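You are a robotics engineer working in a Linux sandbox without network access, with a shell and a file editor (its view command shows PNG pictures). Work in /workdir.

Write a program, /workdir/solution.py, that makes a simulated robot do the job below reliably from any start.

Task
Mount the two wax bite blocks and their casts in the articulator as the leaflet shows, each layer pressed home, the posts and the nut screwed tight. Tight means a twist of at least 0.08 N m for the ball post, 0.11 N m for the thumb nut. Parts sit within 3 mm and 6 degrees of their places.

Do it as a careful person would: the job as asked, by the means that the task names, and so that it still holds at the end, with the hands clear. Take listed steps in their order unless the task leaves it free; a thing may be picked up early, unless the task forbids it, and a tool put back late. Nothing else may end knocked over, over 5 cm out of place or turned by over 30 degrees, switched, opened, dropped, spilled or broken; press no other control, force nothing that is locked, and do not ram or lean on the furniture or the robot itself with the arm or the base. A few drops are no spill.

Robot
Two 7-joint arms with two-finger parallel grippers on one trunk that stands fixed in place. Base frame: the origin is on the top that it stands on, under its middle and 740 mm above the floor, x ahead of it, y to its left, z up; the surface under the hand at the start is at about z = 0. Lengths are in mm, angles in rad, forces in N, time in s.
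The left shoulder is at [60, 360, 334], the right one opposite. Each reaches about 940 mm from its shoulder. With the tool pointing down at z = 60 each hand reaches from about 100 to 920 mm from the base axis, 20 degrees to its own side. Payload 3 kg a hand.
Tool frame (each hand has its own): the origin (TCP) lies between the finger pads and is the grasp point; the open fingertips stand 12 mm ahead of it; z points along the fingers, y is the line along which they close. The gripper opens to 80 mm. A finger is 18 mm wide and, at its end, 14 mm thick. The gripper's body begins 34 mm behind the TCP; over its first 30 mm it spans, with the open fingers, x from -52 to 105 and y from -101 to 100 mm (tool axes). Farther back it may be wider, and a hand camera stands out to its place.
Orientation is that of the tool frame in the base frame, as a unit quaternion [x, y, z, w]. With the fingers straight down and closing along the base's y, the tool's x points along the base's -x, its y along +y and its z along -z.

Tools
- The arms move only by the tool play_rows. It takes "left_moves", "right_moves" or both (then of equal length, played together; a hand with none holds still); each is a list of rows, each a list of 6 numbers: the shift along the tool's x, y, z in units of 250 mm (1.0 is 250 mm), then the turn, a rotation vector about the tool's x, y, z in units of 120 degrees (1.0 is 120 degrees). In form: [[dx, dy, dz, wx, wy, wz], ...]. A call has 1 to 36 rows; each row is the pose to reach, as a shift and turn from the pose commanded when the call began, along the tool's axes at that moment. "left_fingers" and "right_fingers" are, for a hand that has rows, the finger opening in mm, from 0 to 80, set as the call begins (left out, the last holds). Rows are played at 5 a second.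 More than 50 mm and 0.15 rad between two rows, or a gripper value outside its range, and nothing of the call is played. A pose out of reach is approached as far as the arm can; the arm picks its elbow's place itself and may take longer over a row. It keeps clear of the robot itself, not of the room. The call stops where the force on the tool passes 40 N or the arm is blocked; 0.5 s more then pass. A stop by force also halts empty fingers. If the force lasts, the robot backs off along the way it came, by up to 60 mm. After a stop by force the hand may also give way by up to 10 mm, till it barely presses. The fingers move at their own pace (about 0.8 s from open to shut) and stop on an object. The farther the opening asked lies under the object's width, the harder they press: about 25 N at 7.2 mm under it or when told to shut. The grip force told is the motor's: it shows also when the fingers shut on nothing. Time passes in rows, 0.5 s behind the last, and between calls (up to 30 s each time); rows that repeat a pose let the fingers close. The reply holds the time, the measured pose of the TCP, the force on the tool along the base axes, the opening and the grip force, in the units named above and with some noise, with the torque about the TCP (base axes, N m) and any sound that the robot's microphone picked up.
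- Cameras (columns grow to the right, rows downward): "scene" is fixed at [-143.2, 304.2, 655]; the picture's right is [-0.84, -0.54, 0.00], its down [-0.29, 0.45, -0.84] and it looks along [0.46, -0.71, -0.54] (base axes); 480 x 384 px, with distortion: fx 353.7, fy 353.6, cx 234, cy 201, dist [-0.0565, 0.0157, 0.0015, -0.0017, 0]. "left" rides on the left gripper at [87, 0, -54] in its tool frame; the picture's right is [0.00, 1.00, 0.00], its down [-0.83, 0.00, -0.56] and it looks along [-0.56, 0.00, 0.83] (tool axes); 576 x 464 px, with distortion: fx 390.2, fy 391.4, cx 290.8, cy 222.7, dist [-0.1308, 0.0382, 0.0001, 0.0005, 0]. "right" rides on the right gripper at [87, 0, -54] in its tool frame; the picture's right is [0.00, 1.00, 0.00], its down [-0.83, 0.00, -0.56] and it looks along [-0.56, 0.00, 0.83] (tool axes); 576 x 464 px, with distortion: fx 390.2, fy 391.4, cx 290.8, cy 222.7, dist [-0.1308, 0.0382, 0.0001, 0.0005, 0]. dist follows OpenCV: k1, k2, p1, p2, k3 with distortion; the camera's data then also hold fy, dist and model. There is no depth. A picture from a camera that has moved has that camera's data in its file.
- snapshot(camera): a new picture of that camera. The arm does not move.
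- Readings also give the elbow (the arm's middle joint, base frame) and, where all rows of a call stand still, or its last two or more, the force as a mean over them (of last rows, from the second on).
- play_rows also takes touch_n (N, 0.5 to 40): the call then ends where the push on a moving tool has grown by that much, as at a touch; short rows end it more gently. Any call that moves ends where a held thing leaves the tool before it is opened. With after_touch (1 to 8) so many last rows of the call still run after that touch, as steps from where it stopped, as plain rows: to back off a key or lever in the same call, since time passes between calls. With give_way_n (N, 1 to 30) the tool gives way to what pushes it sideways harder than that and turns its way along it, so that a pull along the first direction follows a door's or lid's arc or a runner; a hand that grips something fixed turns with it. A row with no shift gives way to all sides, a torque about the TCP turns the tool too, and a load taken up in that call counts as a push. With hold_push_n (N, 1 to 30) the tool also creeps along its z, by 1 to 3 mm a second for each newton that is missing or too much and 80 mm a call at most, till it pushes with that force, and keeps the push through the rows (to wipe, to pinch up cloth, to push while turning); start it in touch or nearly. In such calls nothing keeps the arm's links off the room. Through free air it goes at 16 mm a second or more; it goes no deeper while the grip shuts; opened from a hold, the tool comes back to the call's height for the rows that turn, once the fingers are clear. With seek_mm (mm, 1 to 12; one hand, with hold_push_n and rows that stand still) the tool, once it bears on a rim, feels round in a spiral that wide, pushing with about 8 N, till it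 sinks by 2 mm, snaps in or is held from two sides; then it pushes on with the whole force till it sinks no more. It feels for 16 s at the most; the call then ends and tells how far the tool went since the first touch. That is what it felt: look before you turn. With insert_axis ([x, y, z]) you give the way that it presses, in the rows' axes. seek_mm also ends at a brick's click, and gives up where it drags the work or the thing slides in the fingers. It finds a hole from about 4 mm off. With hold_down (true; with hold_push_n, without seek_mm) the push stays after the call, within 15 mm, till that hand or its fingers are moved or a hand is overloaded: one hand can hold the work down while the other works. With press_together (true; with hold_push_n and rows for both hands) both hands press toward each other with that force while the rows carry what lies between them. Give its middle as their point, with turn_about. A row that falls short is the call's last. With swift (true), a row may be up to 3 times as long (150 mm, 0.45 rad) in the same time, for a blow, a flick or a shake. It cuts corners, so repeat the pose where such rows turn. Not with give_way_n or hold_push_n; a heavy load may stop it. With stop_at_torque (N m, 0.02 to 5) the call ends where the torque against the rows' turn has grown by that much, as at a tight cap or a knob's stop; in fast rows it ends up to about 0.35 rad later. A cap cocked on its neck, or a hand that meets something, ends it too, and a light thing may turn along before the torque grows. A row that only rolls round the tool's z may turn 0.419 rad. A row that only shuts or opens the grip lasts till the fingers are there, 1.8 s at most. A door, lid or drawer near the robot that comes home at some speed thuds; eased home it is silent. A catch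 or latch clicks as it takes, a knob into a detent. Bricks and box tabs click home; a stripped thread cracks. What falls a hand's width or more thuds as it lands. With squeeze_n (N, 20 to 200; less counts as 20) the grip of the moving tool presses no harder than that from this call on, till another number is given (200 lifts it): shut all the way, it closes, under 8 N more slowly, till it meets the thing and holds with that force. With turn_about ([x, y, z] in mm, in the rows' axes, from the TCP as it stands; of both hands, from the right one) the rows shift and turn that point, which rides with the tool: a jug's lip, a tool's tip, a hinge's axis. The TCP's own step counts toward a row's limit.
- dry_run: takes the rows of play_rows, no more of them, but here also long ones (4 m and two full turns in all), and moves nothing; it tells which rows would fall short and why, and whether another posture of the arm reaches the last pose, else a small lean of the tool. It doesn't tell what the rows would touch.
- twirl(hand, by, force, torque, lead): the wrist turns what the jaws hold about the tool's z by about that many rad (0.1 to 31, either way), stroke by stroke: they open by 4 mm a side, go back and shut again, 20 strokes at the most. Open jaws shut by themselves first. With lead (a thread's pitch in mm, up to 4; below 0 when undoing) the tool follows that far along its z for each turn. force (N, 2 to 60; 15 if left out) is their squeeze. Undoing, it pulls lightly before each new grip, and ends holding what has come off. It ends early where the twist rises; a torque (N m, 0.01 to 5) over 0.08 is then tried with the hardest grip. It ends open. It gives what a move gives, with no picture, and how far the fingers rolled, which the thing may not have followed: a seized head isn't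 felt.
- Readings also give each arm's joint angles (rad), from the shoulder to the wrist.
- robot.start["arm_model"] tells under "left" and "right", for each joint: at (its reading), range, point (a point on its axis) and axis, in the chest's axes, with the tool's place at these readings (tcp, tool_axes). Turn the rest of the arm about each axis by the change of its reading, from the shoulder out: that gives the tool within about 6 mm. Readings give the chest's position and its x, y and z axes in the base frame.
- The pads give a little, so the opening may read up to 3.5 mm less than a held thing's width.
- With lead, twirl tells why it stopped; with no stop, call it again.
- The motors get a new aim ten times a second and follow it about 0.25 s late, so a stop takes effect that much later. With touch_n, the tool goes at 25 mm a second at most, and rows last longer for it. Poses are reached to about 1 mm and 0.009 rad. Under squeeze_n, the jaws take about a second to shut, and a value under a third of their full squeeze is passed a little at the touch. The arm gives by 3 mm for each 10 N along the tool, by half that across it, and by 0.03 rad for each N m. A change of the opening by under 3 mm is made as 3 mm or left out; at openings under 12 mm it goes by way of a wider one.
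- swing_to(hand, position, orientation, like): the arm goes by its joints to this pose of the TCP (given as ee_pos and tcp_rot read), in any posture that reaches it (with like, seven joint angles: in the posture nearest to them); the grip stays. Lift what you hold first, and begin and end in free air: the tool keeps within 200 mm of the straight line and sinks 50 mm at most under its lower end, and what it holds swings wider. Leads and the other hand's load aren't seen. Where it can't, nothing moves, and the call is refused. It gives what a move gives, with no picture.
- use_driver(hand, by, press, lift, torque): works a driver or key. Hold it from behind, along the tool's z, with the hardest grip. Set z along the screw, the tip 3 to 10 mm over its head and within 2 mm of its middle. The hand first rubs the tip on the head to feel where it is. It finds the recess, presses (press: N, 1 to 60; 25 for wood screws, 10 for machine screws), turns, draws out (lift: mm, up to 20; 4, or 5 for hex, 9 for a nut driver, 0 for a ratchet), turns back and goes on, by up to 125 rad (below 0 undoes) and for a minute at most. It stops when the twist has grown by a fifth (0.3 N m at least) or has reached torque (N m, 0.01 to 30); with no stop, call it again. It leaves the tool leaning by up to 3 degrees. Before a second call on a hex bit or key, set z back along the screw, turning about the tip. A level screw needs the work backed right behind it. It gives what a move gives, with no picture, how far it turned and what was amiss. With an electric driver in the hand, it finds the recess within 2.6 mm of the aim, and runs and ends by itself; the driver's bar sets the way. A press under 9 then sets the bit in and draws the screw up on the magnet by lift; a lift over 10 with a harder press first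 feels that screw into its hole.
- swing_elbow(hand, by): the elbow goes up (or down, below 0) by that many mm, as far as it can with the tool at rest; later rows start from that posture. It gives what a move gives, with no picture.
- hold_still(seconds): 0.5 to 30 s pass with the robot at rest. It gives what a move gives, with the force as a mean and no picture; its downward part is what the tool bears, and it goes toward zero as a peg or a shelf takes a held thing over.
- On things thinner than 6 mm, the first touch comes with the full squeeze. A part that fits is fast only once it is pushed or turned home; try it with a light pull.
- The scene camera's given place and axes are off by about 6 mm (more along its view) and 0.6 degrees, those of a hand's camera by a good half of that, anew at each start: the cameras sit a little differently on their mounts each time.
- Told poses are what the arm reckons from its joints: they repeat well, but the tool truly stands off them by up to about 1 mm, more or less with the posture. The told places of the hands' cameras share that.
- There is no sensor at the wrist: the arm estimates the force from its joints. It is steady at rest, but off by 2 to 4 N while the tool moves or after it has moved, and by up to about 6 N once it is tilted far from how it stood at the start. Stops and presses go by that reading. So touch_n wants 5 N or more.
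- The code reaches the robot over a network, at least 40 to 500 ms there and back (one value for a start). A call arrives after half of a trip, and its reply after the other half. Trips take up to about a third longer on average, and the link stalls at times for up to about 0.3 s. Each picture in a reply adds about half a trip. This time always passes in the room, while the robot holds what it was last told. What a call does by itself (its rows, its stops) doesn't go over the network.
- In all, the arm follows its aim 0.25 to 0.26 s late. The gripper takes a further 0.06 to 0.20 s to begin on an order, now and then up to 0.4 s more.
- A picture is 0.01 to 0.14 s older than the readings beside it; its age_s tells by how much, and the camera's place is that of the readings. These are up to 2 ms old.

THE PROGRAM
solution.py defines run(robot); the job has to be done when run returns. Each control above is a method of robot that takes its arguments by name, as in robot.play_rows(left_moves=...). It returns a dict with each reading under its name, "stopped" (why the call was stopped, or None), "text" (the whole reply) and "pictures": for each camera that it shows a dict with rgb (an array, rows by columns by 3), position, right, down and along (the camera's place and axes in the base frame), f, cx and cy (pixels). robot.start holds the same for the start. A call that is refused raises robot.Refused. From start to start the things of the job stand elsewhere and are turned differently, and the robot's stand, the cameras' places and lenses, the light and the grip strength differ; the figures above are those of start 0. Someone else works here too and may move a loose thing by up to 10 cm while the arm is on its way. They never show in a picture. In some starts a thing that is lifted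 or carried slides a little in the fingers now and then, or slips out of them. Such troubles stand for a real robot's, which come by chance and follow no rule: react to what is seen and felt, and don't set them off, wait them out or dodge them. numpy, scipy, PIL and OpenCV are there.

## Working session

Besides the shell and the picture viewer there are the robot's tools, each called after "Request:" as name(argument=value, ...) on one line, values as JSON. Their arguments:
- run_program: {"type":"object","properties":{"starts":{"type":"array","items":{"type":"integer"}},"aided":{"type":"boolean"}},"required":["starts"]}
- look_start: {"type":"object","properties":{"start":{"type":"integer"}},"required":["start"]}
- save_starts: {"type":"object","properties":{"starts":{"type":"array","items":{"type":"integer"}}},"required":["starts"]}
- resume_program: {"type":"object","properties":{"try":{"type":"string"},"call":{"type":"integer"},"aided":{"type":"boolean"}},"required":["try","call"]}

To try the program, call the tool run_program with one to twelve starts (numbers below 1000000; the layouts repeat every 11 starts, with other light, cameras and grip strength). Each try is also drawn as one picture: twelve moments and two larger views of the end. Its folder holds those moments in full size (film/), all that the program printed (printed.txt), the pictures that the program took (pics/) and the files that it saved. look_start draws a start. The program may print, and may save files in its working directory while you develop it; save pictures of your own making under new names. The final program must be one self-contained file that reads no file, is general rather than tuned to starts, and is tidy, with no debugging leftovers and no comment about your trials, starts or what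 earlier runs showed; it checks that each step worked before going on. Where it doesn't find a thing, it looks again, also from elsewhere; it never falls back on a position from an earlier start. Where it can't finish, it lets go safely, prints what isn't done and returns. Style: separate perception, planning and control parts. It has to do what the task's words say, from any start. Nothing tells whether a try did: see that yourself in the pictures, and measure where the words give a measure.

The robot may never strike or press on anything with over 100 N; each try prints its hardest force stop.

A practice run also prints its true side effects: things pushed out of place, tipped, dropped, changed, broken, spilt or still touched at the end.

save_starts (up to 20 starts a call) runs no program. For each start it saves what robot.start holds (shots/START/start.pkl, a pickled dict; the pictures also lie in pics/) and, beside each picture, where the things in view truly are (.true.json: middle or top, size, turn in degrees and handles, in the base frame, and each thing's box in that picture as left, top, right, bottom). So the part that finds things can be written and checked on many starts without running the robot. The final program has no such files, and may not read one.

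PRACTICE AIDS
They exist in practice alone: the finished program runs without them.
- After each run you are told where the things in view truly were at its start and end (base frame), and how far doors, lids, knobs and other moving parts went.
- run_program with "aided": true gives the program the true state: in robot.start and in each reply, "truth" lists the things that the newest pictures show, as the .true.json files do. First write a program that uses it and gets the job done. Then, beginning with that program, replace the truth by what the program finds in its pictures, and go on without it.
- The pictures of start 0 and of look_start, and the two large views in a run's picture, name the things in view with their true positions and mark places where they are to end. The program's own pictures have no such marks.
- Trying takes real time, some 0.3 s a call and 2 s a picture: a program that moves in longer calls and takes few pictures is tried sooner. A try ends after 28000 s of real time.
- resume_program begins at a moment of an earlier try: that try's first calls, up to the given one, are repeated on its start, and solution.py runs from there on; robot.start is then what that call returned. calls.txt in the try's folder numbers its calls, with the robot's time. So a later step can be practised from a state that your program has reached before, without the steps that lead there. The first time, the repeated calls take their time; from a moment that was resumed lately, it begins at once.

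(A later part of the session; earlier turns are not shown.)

Request:
run_program(starts=[127,128,129,130,131,132,133,134,135,136])

```text
start 127: the program ran to its end; ended at 1841 s after 789 calls; force stops 1, the hardest at 67 N; side effects: none; picture: runs/110_start127/film.png
truly, at the start (base frame, mm): articulator base middle [287.0, -165.0, 12.0], turned -91.0 degrees; articulator top arm middle [475.0, -162.0, 9.0], turned 0.0 degrees; incisal pin middle [479.0, -397.0, 69.0], turned -95.0 degrees; white-topped mounting plate middle [144.0, -146.0, 13.0], turned -76.0 degrees; horseshoe master cast middle [328.0, -17.0, 14.0], turned -96.0 degrees; horseshoe bite block middle [450.0, 2.0, 10.0], turned -74.0 degrees; palate bite block middle [222.0, -287.0, 10.0], turned -81.0 degrees; keyed master cast middle [334.0, -287.0, 13.0], turned -82.0 degrees; blue-topped mounting plate middle [414.0, -305.0, 19.0], turned -91.0 degrees; ball post middle [373.0, -387.0, 64.0], turned 85.0 degrees; ball post middle [428.0, -392.0, 64.0], turned 85.0 degrees; incisal table middle [217.0, 56.0, 7.0], turned 104.0 degrees; thumb nut middle [227.0, -4.0, 8.0], turned 102.0 degrees; bite leaflet middle [642.0, -160.0, 133.0], turned -90.0 degrees; orange towel middle [251.0, -583.0, 18.0], its own corners [[272.0, -569.0, 3.0], [321.0, -685.0, 12.0], [185.0, -613.0, 6.0], [235.0, -440.0, 3.0]], 34% lying open; post holder middle [428.0, -392.0, 17.0], turned -95.0 degrees
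truly, at the end (base frame, mm): articulator base middle [287.0, -163.0, 12.0], turned -92.0 degrees; articulator top arm middle [290.0, -163.0, 128.0], turned -92.0 degrees; incisal pin middle [224.0, -160.0, 90.0], turned 78.0 degrees; white-topped mounting plate middle [292.0, -163.0, 26.0], turned -91.0 degrees; horseshoe master cast middle [290.0, -163.0, 47.0], turned -91.0 degrees; horseshoe bite block middle [285.0, -163.0, 64.0], turned -92.0 degrees; palate bite block middle [285.0, -163.0, 85.0], turned -92.0 degrees; keyed master cast middle [291.0, -163.0, 101.0], turned -92.0 degrees; blue-topped mounting plate middle [292.0, -163.0, 127.0], turned -92.0 degrees; ball post middle [354.0, -215.0, 71.0], turned -82.0 degrees; ball post middle [357.0, -115.0, 71.0], turned -73.0 degrees; incisal table middle [224.0, -162.0, 20.0], turned 42.0 degrees; thumb nut middle [292.0, -163.0, 144.0], turned -56.0 degrees
The articulator is assembled.

start 128: the program ran to its end; ended at 2162 s after 867 calls; force stops 3, the hardest at 61 N; side effects: none; picture: runs/110_start128/film.png
truly, at the start (base frame, mm): articulator base middle [272.0, -153.0, 12.0], turned -88.0 degrees; articulator top arm middle [475.0, -162.0, 9.0], turned 0.0 degrees; incisal pin middle [344.0, -370.0, 69.0], turned -87.0 degrees; white-topped mounting plate middle [178.0, -25.0, 13.0], turned -72.0 degrees; horseshoe master cast middle [329.0, -7.0, 14.0], turned -96.0 degrees; horseshoe bite block middle [417.0, -26.0, 10.0], turned -107.0 degrees; palate bite block middle [127.0, -206.0, 10.0], turned -66.0 degrees; keyed master cast middle [334.0, -283.0, 13.0], turned -86.0 degrees; blue-topped mounting plate middle [424.0, -332.0, 19.0], turned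 -103.0 degrees; ball post middle [237.0, -375.0, 64.0], turned 93.0 degrees; ball post middle [292.0, -372.0, 64.0], turned 93.0 degrees; incisal table middle [175.0, 51.0, 7.0], turned 79.0 degrees; thumb nut middle [418.0, 82.0, 8.0], turned 111.0 degrees; bite leaflet middle [647.0, -173.0, 133.0], turned -90.0 degrees; post holder middle [292.0, -372.0, 17.0], turned -87.0 degrees; orange towel middle [251.0, -583.0, 18.0], its own corners [[272.0, -569.0, 3.0], [321.0, -685.0, 12.0], [185.0, -613.0, 6.0], [235.0, -440.0, 3.0]], 34% lying open
truly, at the end (base frame, mm): articulator base middle [273.0, -151.0, 12.0], turned -88.0 degrees; articulator top arm middle [275.0, -152.0, 128.0], turned -88.0 degrees; incisal pin middle [210.0, -154.0, 90.0], turned 133.0 degrees; white-topped mounting plate middle [278.0, -151.0, 26.0], turned -88.0 degrees; horseshoe master cast middle [277.0, -151.0, 47.0], turned -88.0 degrees; horseshoe bite block middle [271.0, -151.0, 64.0], turned -89.0 degrees; keyed master cast middle [277.0, -151.0, 101.0], turned -89.0 degrees; blue-topped mounting plate middle [278.0, -151.0, 127.0], turned -89.0 degrees; ball post middle [340.0, -99.0, 71.0], turned 159.0 degrees; ball post middle [344.0, -199.0, 71.0], turned -161.0 degrees; incisal table middle [210.0, -153.0, 20.0], turned -10.0 degrees; thumb nut middle [278.0, -151.0, 144.0], turned -40.0 degrees
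The articulator is assembled.

start 129: the program ran to its end; ended at 1936 s after 791 calls; force stops 0; side effects: none; picture: runs/110_start129/film.png
truly, at the start (base frame, mm): articulator base middle [277.0, -462.0, 12.0], turned -96.0 degrees; articulator top arm middle [465.0, -457.0, 9.0], turned 2.0 degrees; incisal pin middle [405.0, -675.0, 69.0], turned -78.0 degrees; white-topped mounting plate middle [200.0, -319.0, 13.0], turned -84.0 degrees; horseshoe master cast middle [330.0, -335.0, 14.0], turned -89.0 degrees; horseshoe bite block middle [462.0, -306.0, 10.0], turned -108.0 degrees; palate bite block middle [184.0, -604.0, 10.0], turned -113.0 degrees; keyed master cast middle [324.0, -592.0, 13.0], turned -90.0 degrees; blue-topped mounting plate middle [420.0, -595.0, 19.0], turned -94.0 degrees; ball post middle [301.0, -697.0, 64.0], turned 102.0 degrees; ball post middle [354.0, -685.0, 64.0], turned 102.0 degrees; incisal table middle [167.0, -223.0, 7.0], turned 79.0 degrees; thumb nut middle [315.0, -249.0, 8.0], turned 79.0 degrees; flask lid middle [490.0, -30.0, 6.0], turned -90.0 degrees; knock-out disc middle [435.0, -170.0, 4.0], turned -90.0 degrees; flask ring middle [372.0, -45.0, 23.0], turned -93.0 degrees
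truly, at the end (base frame, mm): articulator base middle [394.0, -474.0, 12.0], turned -89.0 degrees; articulator top arm middle [396.0, -475.0, 128.0], turned -89.0 degrees; incisal pin middle [331.0, -477.0, 90.0], turned -59.0 degrees; white-topped mounting plate middle [399.0, -474.0, 26.0], turned -89.0 degrees; horseshoe master cast middle [397.0, -474.0, 47.0], turned -89.0 degrees; horseshoe bite block middle [392.0, -475.0, 64.0], turned -89.0 degrees; palate bite block middle [392.0, -475.0, 85.0], turned -87.0 degrees; keyed master cast middle [398.0, -474.0, 101.0], turned -90.0 degrees; blue-topped mounting plate middle [399.0, -474.0, 128.0], turned -90.0 degrees; ball post middle [463.0, -524.0, 71.0], turned -164.0 degrees; ball post middle [462.0, -424.0, 71.0], turned -101.0 degrees; incisal table middle [331.0, -475.0, 20.0], turned 83.0 degrees; thumb nut middle [399.0, -474.0, 144.0], turned 78.0 degrees
Trying again: the top arm is not where it was.
The articulator is assembled.

start 130: the program ran to its end; ended at 1719 s after 708 calls; force stops 0; side effects: none; picture: runs/110_start130/film.png
truly, at the start (base frame, mm): articulator base middle [288.0, -158.0, 12.0], turned -96.0 degrees; articulator top arm middle [461.0, -161.0, 9.0], turned -1.0 degrees; incisal pin middle [394.0, -392.0, 69.0], turned -94.0 degrees; white-topped mounting plate middle [165.0, -31.0, 13.0], turned -88.0 degrees; horseshoe master cast middle [326.0, -19.0, 14.0], turned -93.0 degrees; horseshoe bite block middle [441.0, 6.0, 10.0], turned -59.0 degrees; palate bite block middle [143.0, -226.0, 10.0], turned -85.0 degrees; keyed master cast middle [333.0, -304.0, 13.0], turned -98.0 degrees; blue-topped mounting plate middle [455.0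, -296.0, 19.0], turned -99.0 degrees; ball post middle [288.0, -384.0, 64.0], turned 86.0 degrees; ball post middle [343.0, -388.0, 64.0], turned 86.0 degrees; incisal table middle [242.0, 55.0, 7.0], turned 76.0 degrees; thumb nut middle [306.0, 60.0, 8.0], turned 82.0 degrees; bite leaflet middle [646.0, -118.0, 133.0], turned -90.0 degrees; post holder middle [343.0, -388.0, 17.0], turned -94.0 degrees; orange towel middle [251.0, -583.0, 18.0], its own corners [[272.0, -569.0, 3.0], [321.0, -685.0, 12.0], [185.0, -613.0, 6.0], [235.0, -440.0, 3.0]], 34% lying open
truly, at the end (base frame, mm): articulator base middle [289.0, -156.0, 12.0], turned -96.0 degrees; articulator top arm middle [291.0, -155.0, 128.0], turned -96.0 degrees; incisal pin middle [226.0, -148.0, 90.0], turned 85.0 degrees; white-topped mounting plate middle [294.0, -156.0, 26.0], turned -96.0 degrees; horseshoe master cast middle [292.0, -156.0, 47.0], turned -96.0 degrees; horseshoe bite block middle [287.0, -156.0, 64.0], turned -95.0 degrees; palate bite block middle [287.0, -156.0, 85.0], turned -93.0 degrees; keyed master cast middle [293.0, -156.0, 101.0], turned -95.0 degrees; blue-topped mounting plate middle [294.0, -156.0, 127.0], turned -95.0 degrees; ball post middle [352.0, -213.0, 71.0], turned -89.0 degrees; ball post middle [362.0, -113.0, 71.0], turned -48.0 degrees; incisal table middle [226.0, -150.0, 20.0], turned -19.0 degrees; thumb nut middle [294.0, -156.0, 144.0], turned -75.0 degrees
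Trying again: the top arm was held back as it was lifted.
The articulator is assembled.

start 131: the program ran to its end; ended at 1818 s after 757 calls; force stops 0; side effects: none; picture: runs/110_start131/film.png
truly, at the start (base frame, mm): articulator base middle [285.0, -170.0, 12.0], turned -95.0 degrees; articulator top arm middle [475.0, -162.0, 9.0], turned 0.0 degrees; incisal pin middle [322.0, -382.0, 69.0], turned -93.0 degrees; white-topped mounting plate middle [161.0, -34.0, 13.0], turned -113.0 degrees; horseshoe master cast middle [328.0, -23.0, 14.0], turned -102.0 degrees; horseshoe bite block middle [452.0, -3.0, 10.0], turned -55.0 degrees; palate bite block middle [121.0, -184.0, 10.0], turned -102.0 degrees; keyed master cast middle [314.0, -301.0, 13.0], turned -87.0 degrees; blue-topped mounting plate middle [451.0, -325.0, 19.0], turned -113.0 degrees; ball post middle [216.0, -376.0, 64.0], turned 87.0 degrees; ball post middle [271.0, -379.0, 64.0], turned 87.0 degrees; incisal table middle [249.0, -38.0, 7.0], turned 57.0 degrees; thumb nut middle [327.0, 58.0, 8.0], turned 81.0 degrees; bite leaflet middle [648.0, -152.0, 133.0], turned -90.0 degrees; orange towel middle [251.0, -583.0, 18.0], its own corners [[272.0, -569.0, 3.0], [321.0, -685.0, 12.0], [185.0, -613.0, 6.0], [235.0, -440.0, 3.0]], 34% lying open; post holder middle [271.0, -379.0, 17.0], turned -93.0 degrees
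truly, at the end (base frame, mm): articulator base middle [286.0, -169.0, 12.0], turned -95.0 degrees; articulator top arm middle [288.0, -169.0, 128.0], turned -95.0 degrees; incisal pin middle [223.0, -163.0, 90.0], turned -105.0 degrees; white-topped mounting plate middle [291.0, -169.0, 26.0], turned -95.0 degrees; horseshoe master cast middle [290.0, -169.0, 47.0], turned -95.0 degrees; horseshoe bite block middle [284.0, -169.0, 64.0], turned -97.0 degrees; keyed master cast middle [290.0, -169.0, 100.0], turned -97.0 degrees; blue-topped mounting plate middle [291.0, -169.0, 127.0], turned -97.0 degrees; ball post middle [350.0, -225.0, 71.0], turned 3.0 degrees; ball post middle [359.0, -125.0, 71.0], turned -47.0 degrees; incisal table middle [223.0, -163.0, 20.0], turned -148.0 degrees; thumb nut middle [290.0, -169.0, 144.0], turned -98.0 degrees
Trying again: the blue-topped plate is not where it was.
The articulator is assembled.

start 132: the program ran to its end; ended at 1964 s after 762 calls; force stops 0; side effects: none; picture: runs/110_start132/film.png
truly, at the start (base frame, mm): articulator base middle [262.0, -453.0, 12.0], turned -86.0 degrees; articulator top arm middle [475.0, -462.0, 9.0], turned 0.0 degrees; incisal pin middle [270.0, -672.0, 69.0], turned -90.0 degrees; horseshoe master cast middle [315.0, -329.0, 14.0], turned -90.0 degrees; horseshoe bite block middle [400.0, -329.0, 10.0], turned -84.0 degrees; palate bite block middle [239.0, -591.0, 10.0], turned -95.0 degrees; keyed master cast middle [336.0, -592.0, 13.0], turned -76.0 degrees; blue-topped mounting plate middle [434.0, -611.0, 19.0], turned -103.0 degrees; ball post middle [163.0, -673.0, 64.0], turned 90.0 degrees; ball post middle [218.0, -672.0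, 64.0], turned 90.0 degrees; thumb nut middle [301.0, -236.0, 8.0], turned 99.0 degrees; post holder middle [218.0, -672.0, 17.0], turned -90.0 degrees; orange towel middle [251.0, -883.0, 18.0], its own corners [[272.0, -869.0, 3.0], [321.0, -985.0, 12.0], [185.0, -913.0, 6.0], [235.0, -740.0, 3.0]], 34% lying open; flask lid middle [490.0, -30.0, 6.0], turned -90.0 degrees; flasking leaflet middle [642.0, 145.0, 133.0], turned -90.0 degrees; knock-out disc middle [435.0, -170.0, 4.0], turned -90.0 degrees
truly, at the end (base frame, mm): articulator base middle [402.0, -459.0, 12.0], turned -93.0 degrees; articulator top arm middle [405.0, -459.0, 128.0], turned -93.0 degrees; incisal pin middle [340.0, -455.0, 90.0], turned -63.0 degrees; white-topped mounting plate middle [408.0, -459.0, 26.0], turned -93.0 degrees; horseshoe master cast middle [406.0, -459.0, 47.0], turned -92.0 degrees; horseshoe bite block middle [401.0, -459.0, 64.0], turned -94.0 degrees; palate bite block middle [401.0, -459.0, 85.0], turned -88.0 degrees; keyed master cast middle [407.0, -459.0, 101.0], turned -92.0 degrees; blue-topped mounting plate middle [408.0, -459.0, 127.0], turned -92.0 degrees; ball post middle [473.0, -412.0, 71.0], turned 166.0 degrees; ball post middle [469.0, -512.0, 71.0], turned -125.0 degrees; incisal table middle [339.0, -456.0, 20.0], turned 117.0 degrees; thumb nut middle [408.0, -459.0, 144.0], turned -81.0 degrees
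The articulator is assembled.

start 133: the program ran to its end; ended at 1646 s after 655 calls; force stops 0; side effects: none; picture: runs/110_start133/film.png
truly, at the start (base frame, mm): articulator base middle [254.0, -170.0, 12.0], turned -93.0 degrees; articulator top arm middle [475.0, -162.0, 9.0], turned 0.0 degrees; incisal pin middle [399.0, -375.0, 69.0], turned -78.0 degrees; white-topped mounting plate middle [216.0, -39.0, 13.0], turned -92.0 degrees; horseshoe master cast middle [317.0, -34.0, 14.0], turned -95.0 degrees; horseshoe bite block middle [418.0, -25.0, 10.0], turned -84.0 degrees; palate bite block middle [205.0, -299.0, 10.0], turned -110.0 degrees; keyed master cast middle [321.0, -295.0, 13.0], turned -88.0 degrees; blue-topped mounting plate middle [410.0, -295.0, 19.0], turned -89.0 degrees; ball post middle [295.0, -397.0, 64.0], turned 102.0 degrees; ball post middle [349.0, -386.0, 64.0], turned 102.0 degrees; incisal table middle [150.0, 20.0, 7.0], turned 93.0 degrees; thumb nut middle [430.0, 44.0, 8.0], turned 108.0 degrees; bite leaflet middle [642.0, -160.0, 133.0], turned -90.0 degrees; knock-out disc middle [435.0, 130.0, 4.0], turned -90.0 degrees; post holder middle [349.0, -386.0, 17.0], turned -78.0 degrees
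truly, at the end (base frame, mm): articulator base middle [254.0, -170.0, 12.0], turned -92.0 degrees; articulator top arm middle [257.0, -169.0, 128.0], turned -92.0 degrees; incisal pin middle [191.0, -166.0, 90.0], turned -62.0 degrees; white-topped mounting plate middle [259.0, -170.0, 26.0], turned -92.0 degrees; horseshoe master cast middle [258.0, -170.0, 47.0], turned -92.0 degrees; horseshoe bite block middle [252.0, -170.0, 64.0], turned -93.0 degrees; palate bite block middle [252.0, -169.0, 85.0], turned -93.0 degrees; keyed master cast middle [258.0, -170.0, 100.0], turned -93.0 degrees; blue-topped mounting plate middle [259.0, -170.0, 127.0], turned -92.0 degrees; ball post middle [321.0, -222.0, 71.0], turned -90.0 degrees; ball post middle [325.0, -122.0, 71.0], turned -42.0 degrees; incisal table middle [191.0, -167.0, 20.0], turned 131.0 degrees; thumb nut middle [259.0, -170.0, 144.0], turned 50.0 degrees
The articulator is assembled.

start 134: the program ran to its end; ended at 1716 s after 685 calls; force stops 0; side effects: none; picture: runs/110_start134/film.png
truly, at the start (base frame, mm): articulator base middle [259.0, -172.0, 12.0], turned -89.0 degrees; articulator top arm middle [475.0, -162.0, 9.0], turned 0.0 degrees; incisal pin middle [359.0, -383.0, 69.0], turned -85.0 degrees; white-topped mounting plate middle [151.0, -41.0, 13.0], turned -83.0 degrees; horseshoe master cast middle [329.0, -13.0, 14.0], turned -83.0 degrees; horseshoe bite block middle [450.0, -10.0, 10.0], turned -72.0 degrees; palate bite block middle [179.0, -301.0, 10.0], turned -105.0 degrees; keyed master cast middle [315.0, -300.0, 13.0], turned -74.0 degrees; blue-topped mounting plate middle [469.0, -296.0, 19.0], turned -90.0 degrees; ball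 post middle [252.0, -393.0, 64.0], turned 95.0 degrees; ball post middle [307.0, -387.0, 64.0], turned 95.0 degrees; incisal table middle [250.0, 11.0, 7.0], turned 70.0 degrees; thumb nut middle [364.0, 63.0, 8.0], turned 88.0 degrees; bite leaflet middle [648.0, -182.0, 133.0], turned -89.0 degrees; orange towel middle [251.0, -583.0, 18.0], its own corners [[272.0, -569.0, 3.0], [321.0, -685.0, 12.0], [185.0, -613.0, 6.0], [235.0, -440.0, 3.0]], 34% lying open; post holder middle [307.0, -387.0, 17.0], turned -85.0 degrees
truly, at the end (base frame, mm): articulator base middle [259.0, -171.0, 12.0], turned -89.0 degrees; articulator top arm middle [261.0, -172.0, 128.0], turned -88.0 degrees; incisal pin middle [195.0, -174.0, 90.0], turned -67.0 degrees; white-topped mounting plate middle [264.0, -171.0, 26.0], turned -89.0 degrees; horseshoe master cast middle [262.0, -171.0, 47.0], turned -88.0 degrees; horseshoe bite block middle [257.0, -171.0, 64.0], turned -91.0 degrees; palate bite block middle [257.0, -171.0, 85.0], turned -91.0 degrees; keyed master cast middle [263.0, -171.0, 100.0], turned -92.0 degrees; blue-topped mounting plate middle [264.0, -172.0, 127.0], turned -91.0 degrees; ball post middle [329.0, -220.0, 71.0], turned -7.0 degrees; ball post middle [326.0, -120.0, 71.0], turned -41.0 degrees; incisal table middle [196.0, -173.0, 20.0], turned 2.0 degrees; thumb nut middle [264.0, -172.0, 144.0], turned -111.0 degrees
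The articulator is assembled.

start 135: the program ran to its end; ended at 1759 s after 713 calls; force stops 0; side effects: none; picture: runs/110_start135/film.png
truly, at the start (base frame, mm): articulator base middle [302.0, -163.0, 12.0], turned -96.0 degrees; articulator top arm middle [475.0, -162.0, 9.0], turned 0.0 degrees; incisal pin middle [346.0, -383.0, 69.0], turned -81.0 degrees; white-topped mounting plate middle [158.0, -108.0, 13.0], turned -81.0 degrees; horseshoe master cast middle [320.0, -16.0, 14.0], turned -98.0 degrees; horseshoe bite block middle [461.0, -2.0, 10.0], turned -78.0 degrees; palate bite block middle [212.0, -298.0, 10.0], turned -100.0 degrees; keyed master cast middle [343.0, -299.0, 13.0], turned -88.0 degrees; blue-topped mounting plate middle [477.0, -305.0, 19.0], turned -71.0 degrees; ball post middle [241.0, -399.0, 64.0], turned 99.0 degrees; ball post middle [295.0, -390.0, 64.0], turned 99.0 degrees; incisal table middle [138.0, 9.0, 7.0], turned 115.0 degrees; thumb nut middle [430.0, 64.0, 8.0], turned 90.0 degrees; bite leaflet middle [642.0, -160.0, 133.0], turned -90.0 degrees; post holder middle [295.0, -390.0, 17.0], turned -81.0 degrees; knock-out disc middle [435.0, 130.0, 4.0], turned -90.0 degrees
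truly, at the end (base frame, mm): articulator base middle [302.0, -162.0, 12.0], turned -96.0 degrees; articulator top arm middle [305.0, -162.0, 128.0], turned -96.0 degrees; incisal pin middle [240.0, -156.0, 90.0], turned 124.0 degrees; white-topped mounting plate middle [307.0, -163.0, 26.0], turned -95.0 degrees; horseshoe master cast middle [306.0, -162.0, 47.0], turned -96.0 degrees; horseshoe bite block middle [301.0, -162.0, 64.0], turned -96.0 degrees; keyed master cast middle [306.0, -163.0, 101.0], turned -95.0 degrees; blue-topped mounting plate middle [307.0, -163.0, 127.0], turned -95.0 degrees; ball post middle [376.0, -119.0, 71.0], turned 73.0 degrees; ball post middle [366.0, -219.0, 71.0], turned -156.0 degrees; incisal table middle [240.0, -156.0, 20.0], turned 159.0 degrees; thumb nut middle [307.0, -163.0, 144.0], turned -83.0 degrees
The articulator is assembled.

start 136: the program ran to its end; ended at 2241 s after 927 calls; force stops 0; side effects: none; picture: runs/110_start136/film.png
truly, at the start (base frame, mm): articulator base middle [277.0, -470.0, 12.0], turned -87.0 degrees; articulator top arm middle [458.0, -461.0, 9.0], turned 0.0 degrees; incisal pin middle [285.0, -694.0, 69.0], turned -97.0 degrees; horseshoe master cast middle [324.0, -325.0, 14.0], turned -96.0 degrees; horseshoe bite block middle [434.0, -307.0, 10.0], turned -80.0 degrees; palate bite block middle [193.0, -594.0, 10.0], turned -81.0 degrees; keyed master cast middle [312.0, -594.0, 13.0], turned -80.0 degrees; blue-topped mounting plate middle [396.0, -637.0, 19.0], turned -93.0 degrees; ball post middle [179.0, -682.0, 64.0], turned 83.0 degrees; ball post middle [233.0, -688.0, 64.0], turned 83.0 degrees; thumb nut middle [311.0, -250.0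, 8.0], turned 95.0 degrees; post holder middle [233.0, -688.0, 17.0], turned -97.0 degrees; orange towel middle [251.0, -883.0, 18.0], its own corners [[272.0, -869.0, 3.0], [321.0, -985.0, 12.0], [185.0, -913.0, 6.0], [235.0, -740.0, 3.0]], 34% lying open; flask lid middle [490.0, -30.0, 6.0], turned -90.0 degrees; knock-out disc middle [435.0, -170.0, 4.0], turned -90.0 degrees; flasking leaflet middle [642.0, 145.0, 133.0], turned -90.0 degrees
truly, at the end (base frame, mm): articulator base middle [396.0, -481.0, 12.0], turned -92.0 degrees; articulator top arm middle [398.0, -480.0, 128.0], turned -93.0 degrees; incisal pin middle [332.0, -477.0, 90.0], turned -72.0 degrees; white-topped mounting plate middle [401.0, -481.0, 26.0], turned -93.0 degrees; horseshoe master cast middle [399.0, -480.0, 47.0], turned -92.0 degrees; horseshoe bite block middle [394.0, -481.0, 64.0], turned -89.0 degrees; palate bite block middle [394.0, -481.0, 85.0], turned -88.0 degrees; keyed master cast middle [399.0, -480.0, 100.0], turned -92.0 degrees; blue-topped mounting plate middle [400.0, -480.0, 127.0], turned -92.0 degrees; ball post middle [463.0, -533.0, 71.0], turned -167.0 degrees; ball post middle [466.0, -433.0, 71.0], turned -105.0 degrees; incisal table middle [333.0, -478.0, 20.0], turned 12.0 degrees; thumb nut middle [400.0, -480.0, 144.0], turned 37.0 degrees
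Trying again: the blue-topped plate is not where it was.
The articulator is assembled.
```

View /workdir/runs/110_start132/film.png

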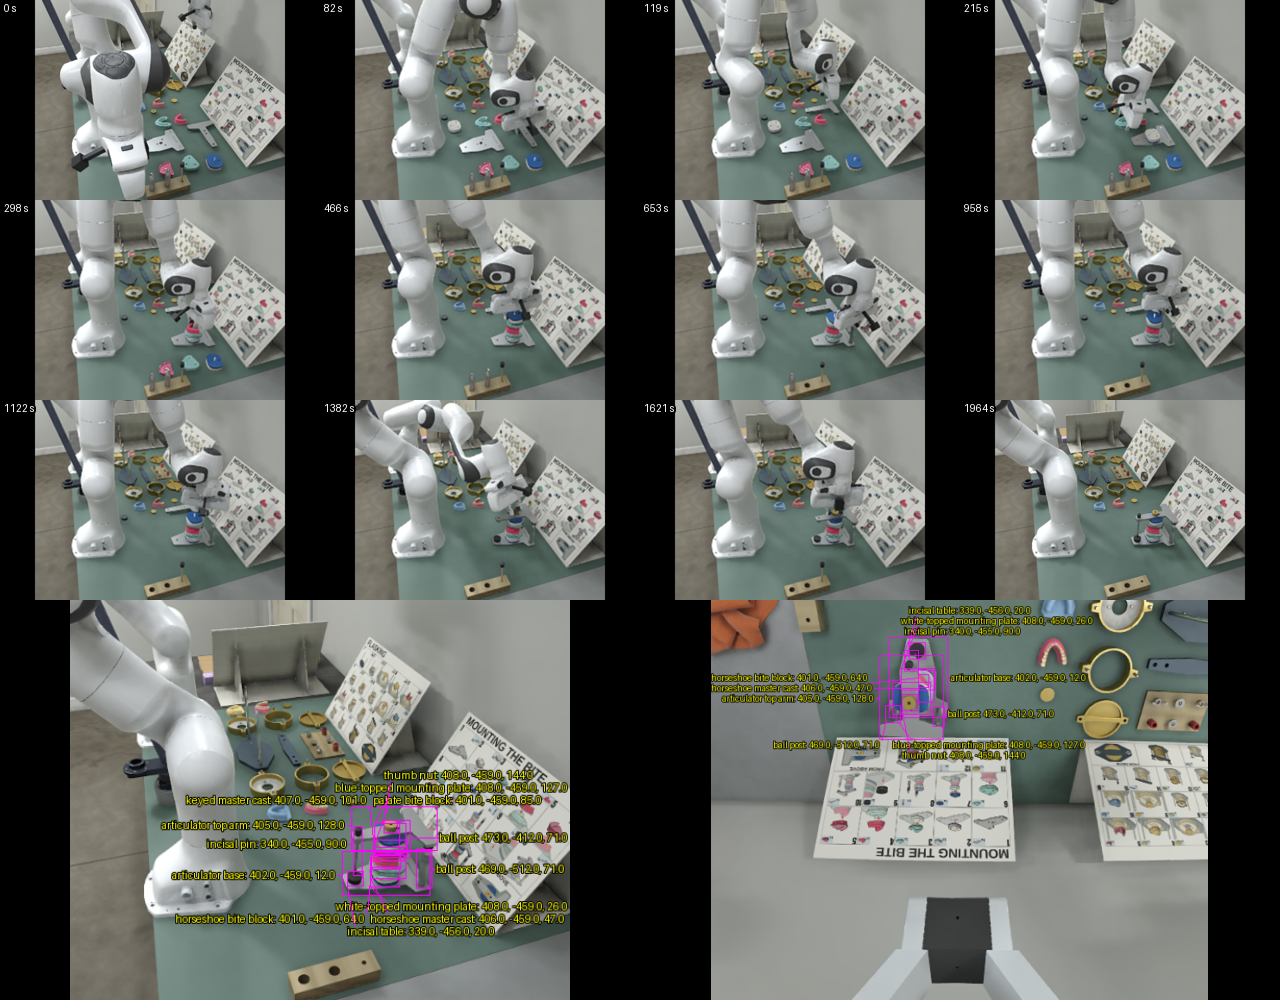

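```bash
cd /workdir; cp solution.py /tmp/solution_110.py; cp -r src /tmp/src_110; ls runs/110_start132 runs/110_start132/pics | head -20; ls runs/110_start132/pics | wc -l; cat runs/110_start132/pics/$(ls runs/110_start132/pics | grep json | tail -1); grep -h "stack.*TRUE" runs/0[6-9]*/trace.txt | grep "palb" | cut -c1-200 | tail -40
```

```text
runs/110_start132:
calls.txt
film
film.png
pics
printed.txt
solution.py

runs/110_start132/pics:
000_left.json
000_left.png
000_right.json
000_right.png
000_scene.json
000_scene.png
008_left.json
008_left.png
010_left.json
010_left.png
012_left.json
174
{"position": [471.3, -508.5, 258.8], "right": [-0.5416, -0.8406, 0.0016], "down": [-0.6323, 0.4086, 0.6582], "along": [-0.554, 0.3553, -0.7528], "f": 390.2, "cx": 290.8, "cy": 222.7, "fy": 391.4, "dist": [-0.1308, 0.0382, 0.0001, 0.0005, 0], "model": "radial", "age_s": 0.046}[796 1927s] stack [-1.6 -0.6 -0.2 -0.8  0. ] TRUE horb -1,-1,-1 y0 | palb -2,-1,-0 y-1 | keyc -2,-1,-0 y0 | blup -2,-1,-1 y-1 | topa -2,-0,-1 y-1
[848 2012s] stack [-1.5 -0.7 -0.2 -0.7  0. ] TRUE horb -1,-1,-1 y0 | palb -2,-1,-0 y-1 | keyc -2,-1,-0 y-1 | blup -2,-1,-1 y-1 | topa -2,-0,-1 y-1
[462 1139s] stack [-1.5 -0.  -0.2  0.1  0. ] TRUE horb -1,-0,-1 y1 | palb -1,-0,-0 y0 | keyc -2,0,-0 y0 | blup -2,0,-1 y0 | topa -1,1,-1 y0
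[471 1158s] stack [-0.7  0.4 -0.2 -0.3  0. ] TRUE horb -1,-0,-1 y1 | palb -1,-0,-0 y0 | keyc -1,1,-0 y0 | blup -1,1,-1 y0 | topa 0,0,-1 y0
[495 1197s] stack [-0.9  0.4 -0.3  0.1  0. ] TRUE horb -1,-0,-1 y1 | palb -1,-0,-0 y0 | keyc -1,1,-0 y0 | blup -1,1,-1 y0 | topa 0,0,-1 y0
[508 1238s] stack [-0.1  0.6 -0.1 -2.6  0. ] TRUE horb -1,1,-1 y-2 | palb -1,1,-0 y-2 | keyc 0,1,-0 y-2 | blup 0,1,-1 y-2 | topa 0,0,-1 y0
[580 1345s] stack [-0.3  0.2 -0.5 -2.3  0. ] TRUE horb -1,-0,-1 y-2 | palb -1,-0,-0 y-3 | keyc 0,1,-0 y-2 | blup 0,1,-1 y-2 | topa 1,0,-1 y0
[588 1366s] stack [ 0.2 -0.4 -0.2 -4.2  0. ] TRUE horb -1,-0,-1 y-4 | palb -0,-0,-0 y-4 | keyc 0,-0,-0 y-4 | blup 0,-0,-1 y-4 | topa 1,0,-1 y0
[660 1473s] stack [-0.3 -0.2 -0.5 -3.9  0. ] TRUE horb -1,-0,-1 y-4 | palb -1,-0,-0 y-4 | keyc 0,-0,-0 y-4 | blup 0,-0,-1 y-4 | topa 1,0,-1 y0
[668 1495s] stack [-0.1 -0.1 -0.  -4.5  0. ] TRUE horb -1,-0,-1 y-4 | palb -1,-0,-0 y-5 | keyc 0,-0,-0 y-4 | blup 0,-0,-1 y-4 | topa 1,0,-1 y0
[462 1139s] stack [-1.6  0.1 -0.2  0.2  0. ] TRUE horb -1,-0,-1 y1 | palb -1,-0,-0 y0 | keyc -2,0,-0 y0 | blup -2,0,-1 y0 | topa -1,1,-1 y0
[475 1180s] stack [ 0.   0.1 -0.4 -2.9  0. ] TRUE horb -0,-0,-1 y-2 | palb -0,-0,-0 y-3 | keyc 0,1,-0 y-3 | blup 0,-0,-1 y-3 | topa 1,0,-1 y1
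[462 1139s] stack [-1.5 -0.  -0.3  0.1  0. ] TRUE horb -1,-0,-1 y1 | palb -1,-0,-0 y0 | keyc -2,0,-0 y0 | blup -2,0,-1 y0 | topa -1,1,-1 y0
[482 1228s] stack [-0.2 -0.1  0.4 -0.2  0. ] TRUE horb -0,-0,-0 y0 | palb -0,-0,-0 y0 | keyc 0,-0,1 y0 | blup 0,-0,0 y0 | topa 0,0,0 y0
[543 1316s] stack [-0.5  0.1 -0.5  1.2  0. ] TRUE horb 0,-0,-1 y2 | palb 0,-0,-0 y1 | keyc -1,0,-0 y1 | blup -1,0,-1 y1 | topa -1,1,-1 y0
[556 1362s] stack [-0.6 -1.3 -0.3 -3.7  0. ] TRUE horb -1,-1,-1 y-3 | palb -1,-1,-0 y-4 | keyc -1,-1,-0 y-4 | blup -1,-1,-1 y-4 | topa 0,-1,-1 y0
[615 1448s] stack [-1.4 -0.7 -0.4  1.1  0. ] TRUE horb -1,-1,-1 y1 | palb -2,-1,-0 y1 | keyc -2,0,-0 y1 | blup -2,-1,-1 y1 | topa -2,-0,-1 y0
[627 1492s] stack [-0.2  0.5 -0.1 -4.5  0. ] TRUE horb -1,1,-1 y-4 | palb -1,-0,-0 y-4 | keyc -1,1,-0 y-4 | blup 0,1,-1 y-4 | topa 1,0,-1 y0
[462 1615s] stack [-0.3 -0.3 -0.2  0.6  0. ] TRUE horb 0,-0,-1 y1 | palb 0,-0,-0 y1 | keyc 0,-0,-0 y1 | blup 0,-0,-1 y1 | topa 0,0,-1 y1
[462 1612s] stack [-0.3 -0.4 -0.1  0.7  0. ] TRUE horb 0,-0,-1 y1 | palb 0,-0,-0 y1 | keyc 0,-0,-0 y1 | blup 0,-0,-1 y1 | topa 0,0,-1 y1
[501 1666s] stack [-0.1 -0.2 -0.1  0.7  0. ] TRUE horb 0,-0,-0 y1 | palb 0,-0,-0 y1 | keyc 0,-0,1 y1 | blup 0,-0,0 y1 | topa 0,0,0 y1
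[509 1706s] stack [-0.7 -0.5  0.1  0.2  0. ] TRUE horb -1,-0,-1 y1 | palb -1,-0,-0 y1 | keyc -1,0,-0 y1 | blup -1,0,-1 y1 | topa -1,1,-1 y0
[513 1716s] stack [ 0.2  0.2 -0.  -0.   0. ] TRUE horb -1,-0,-1 y1 | palb -1,-0,-0 y1 | keyc -1,0,-0 y1 | blup -1,0,-1 y1 | topa -1,1,-1 y0
[550 1769s] stack [0.9 0.3 0.2 0.2 0. ] TRUE horb 0,-0,-0 y1 | palb -0,-0,-0 y0 | keyc 0,-0,1 y1 | blup 0,-0,0 y1 | topa 0,0,0 y1
[567 1797s] stack [ 1.4  0.1 -0.1 -0.3  0. ] TRUE horb 1,-0,-1 y1 | palb 1,-0,-0 y0 | keyc 1,-0,-0 y0 | blup 1,-0,-1 y0 | topa 0,0,-1 y0
[605 1852s] stack [ 0.1 -0.2  0.3  0.8  0. ] TRUE horb 0,-0,-0 y1 | palb 0,-0,-0 y1 | keyc 0,-0,1 y1 | blup 0,-0,0 y1 | topa 0,0,0 y1
[610 1874s] stack [-0.1  0.1  0.   0.8  0. ] TRUE horb 0,-0,-0 y1 | palb 0,-0,-0 y1 | keyc 0,-0,1 y1 | blup 0,-0,0 y1 | topa 0,0,0 y1
[614 1886s] stack [ 2.5  1.7 -2.7 -0.8  0. ] TRUE horb 0,-0,-0 y1 | palb 0,-0,-0 y1 | keyc 0,-0,1 y1 | blup 0,-0,0 y1 | topa 0,0,0 y1
[636 1922s] stack [-1.5  0.3  0.4  0.4  0. ] TRUE horb 0,-0,-1 y1 | palb 0,-0,-0 y1 | keyc 0,-0,-0 y1 | blup 0,-0,-1 y1 | topa -1,1,-1 y1
[672 1974s] stack [ 2.1  2.7 -1.5 -0.6  0. ] TRUE horb 0,-0,-0 y1 | palb 0,-0,-0 y1 | keyc 0,-0,1 y1 | blup 0,-0,0 y1 | topa 0,0,0 y1
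[693 2007s] stack [0.  1.2 0.8 0.1 0. ] TRUE horb 0,-0,-0 y1 | palb -0,-0,-0 y0 | keyc 0,-0,1 y1 | blup 0,-0,0 y1 | topa 0,0,0 y1
[705 2028s] stack [-0.1  0.1  0.1  0.6  0. ] TRUE horb 0,-0,-0 y1 | palb -0,-0,-0 y0 | keyc 0,-0,1 y1 | blup 0,-0,0 y1 | topa 0,0,0 y1
[713 2064s] stack [-0.4 -0.  -0.3 -0.   0. ] TRUE horb -0,-0,-1 y0 | palb -0,-0,-0 y0 | keyc 0,-0,-0 y0 | blup 0,-0,-1 y0 | topa 0,0,-1 y0
[717 2076s] stack [-3.4 -0.5  2.2  0.4  0. ] TRUE horb -0,-0,-1 y0 | palb -0,-0,-0 y0 | keyc 0,-0,-0 y0 | blup 0,-0,-1 y0 | topa 0,0,-1 y0
[751 2126s] stack [ 2.6  2.4 -2.1 -0.5  0. ] TRUE horb 0,-1,-0 y1 | palb -0,-1,-0 y0 | keyc 0,-1,1 y1 | blup 0,-1,0 y1 | topa -0,-1,0 y1
[773 2160s] stack [-0.8  0.1 -0.6  0.5  0. ] TRUE horb 0,-1,-1 y1 | palb -0,-1,-0 y0 | keyc 0,-1,-0 y1 | blup 0,-1,-1 y1 | topa -0,-1,-1 y1
[495 1109s] stack [-0.3  0.3  0.3 -0.1  0. ] TRUE horb -0,-1,-0 y-1 | palb -0,-1,-0 y-1 | keyc 0,-0,1 y0 | blup 0,-0,0 y0 | topa 0,0,0 y0
[561 1439s] stack [ 0.7  0.3  0.4 -1.3  0. ] TRUE horb -0,-1,-0 y-4 | palb -0,-1,1 y-3 | keyc 1,-0,-0 y-2 | blup 1,-0,-1 y-2 | topa 1,-1,-1 y0
[564 1412s] stack [ 0.4 -0.4  1.4 -0.1  0. ] TRUE horb -0,-1,-1 y0 | palb -0,-1,-0 y1 | keyc 0,-1,-0 y0 | blup 0,-1,1 y0 | topa -1,-0,0 y0
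[633 1763s] stack [ 0.4 -0.2  1.6  0.6  0. ] TRUE horb -0,-1,-1 y0 | palb -0,-1,-0 y1 | keyc 0,-1,-0 y0 | blup 0,-1,0 y1 | topa -0,-1,0 y1
```

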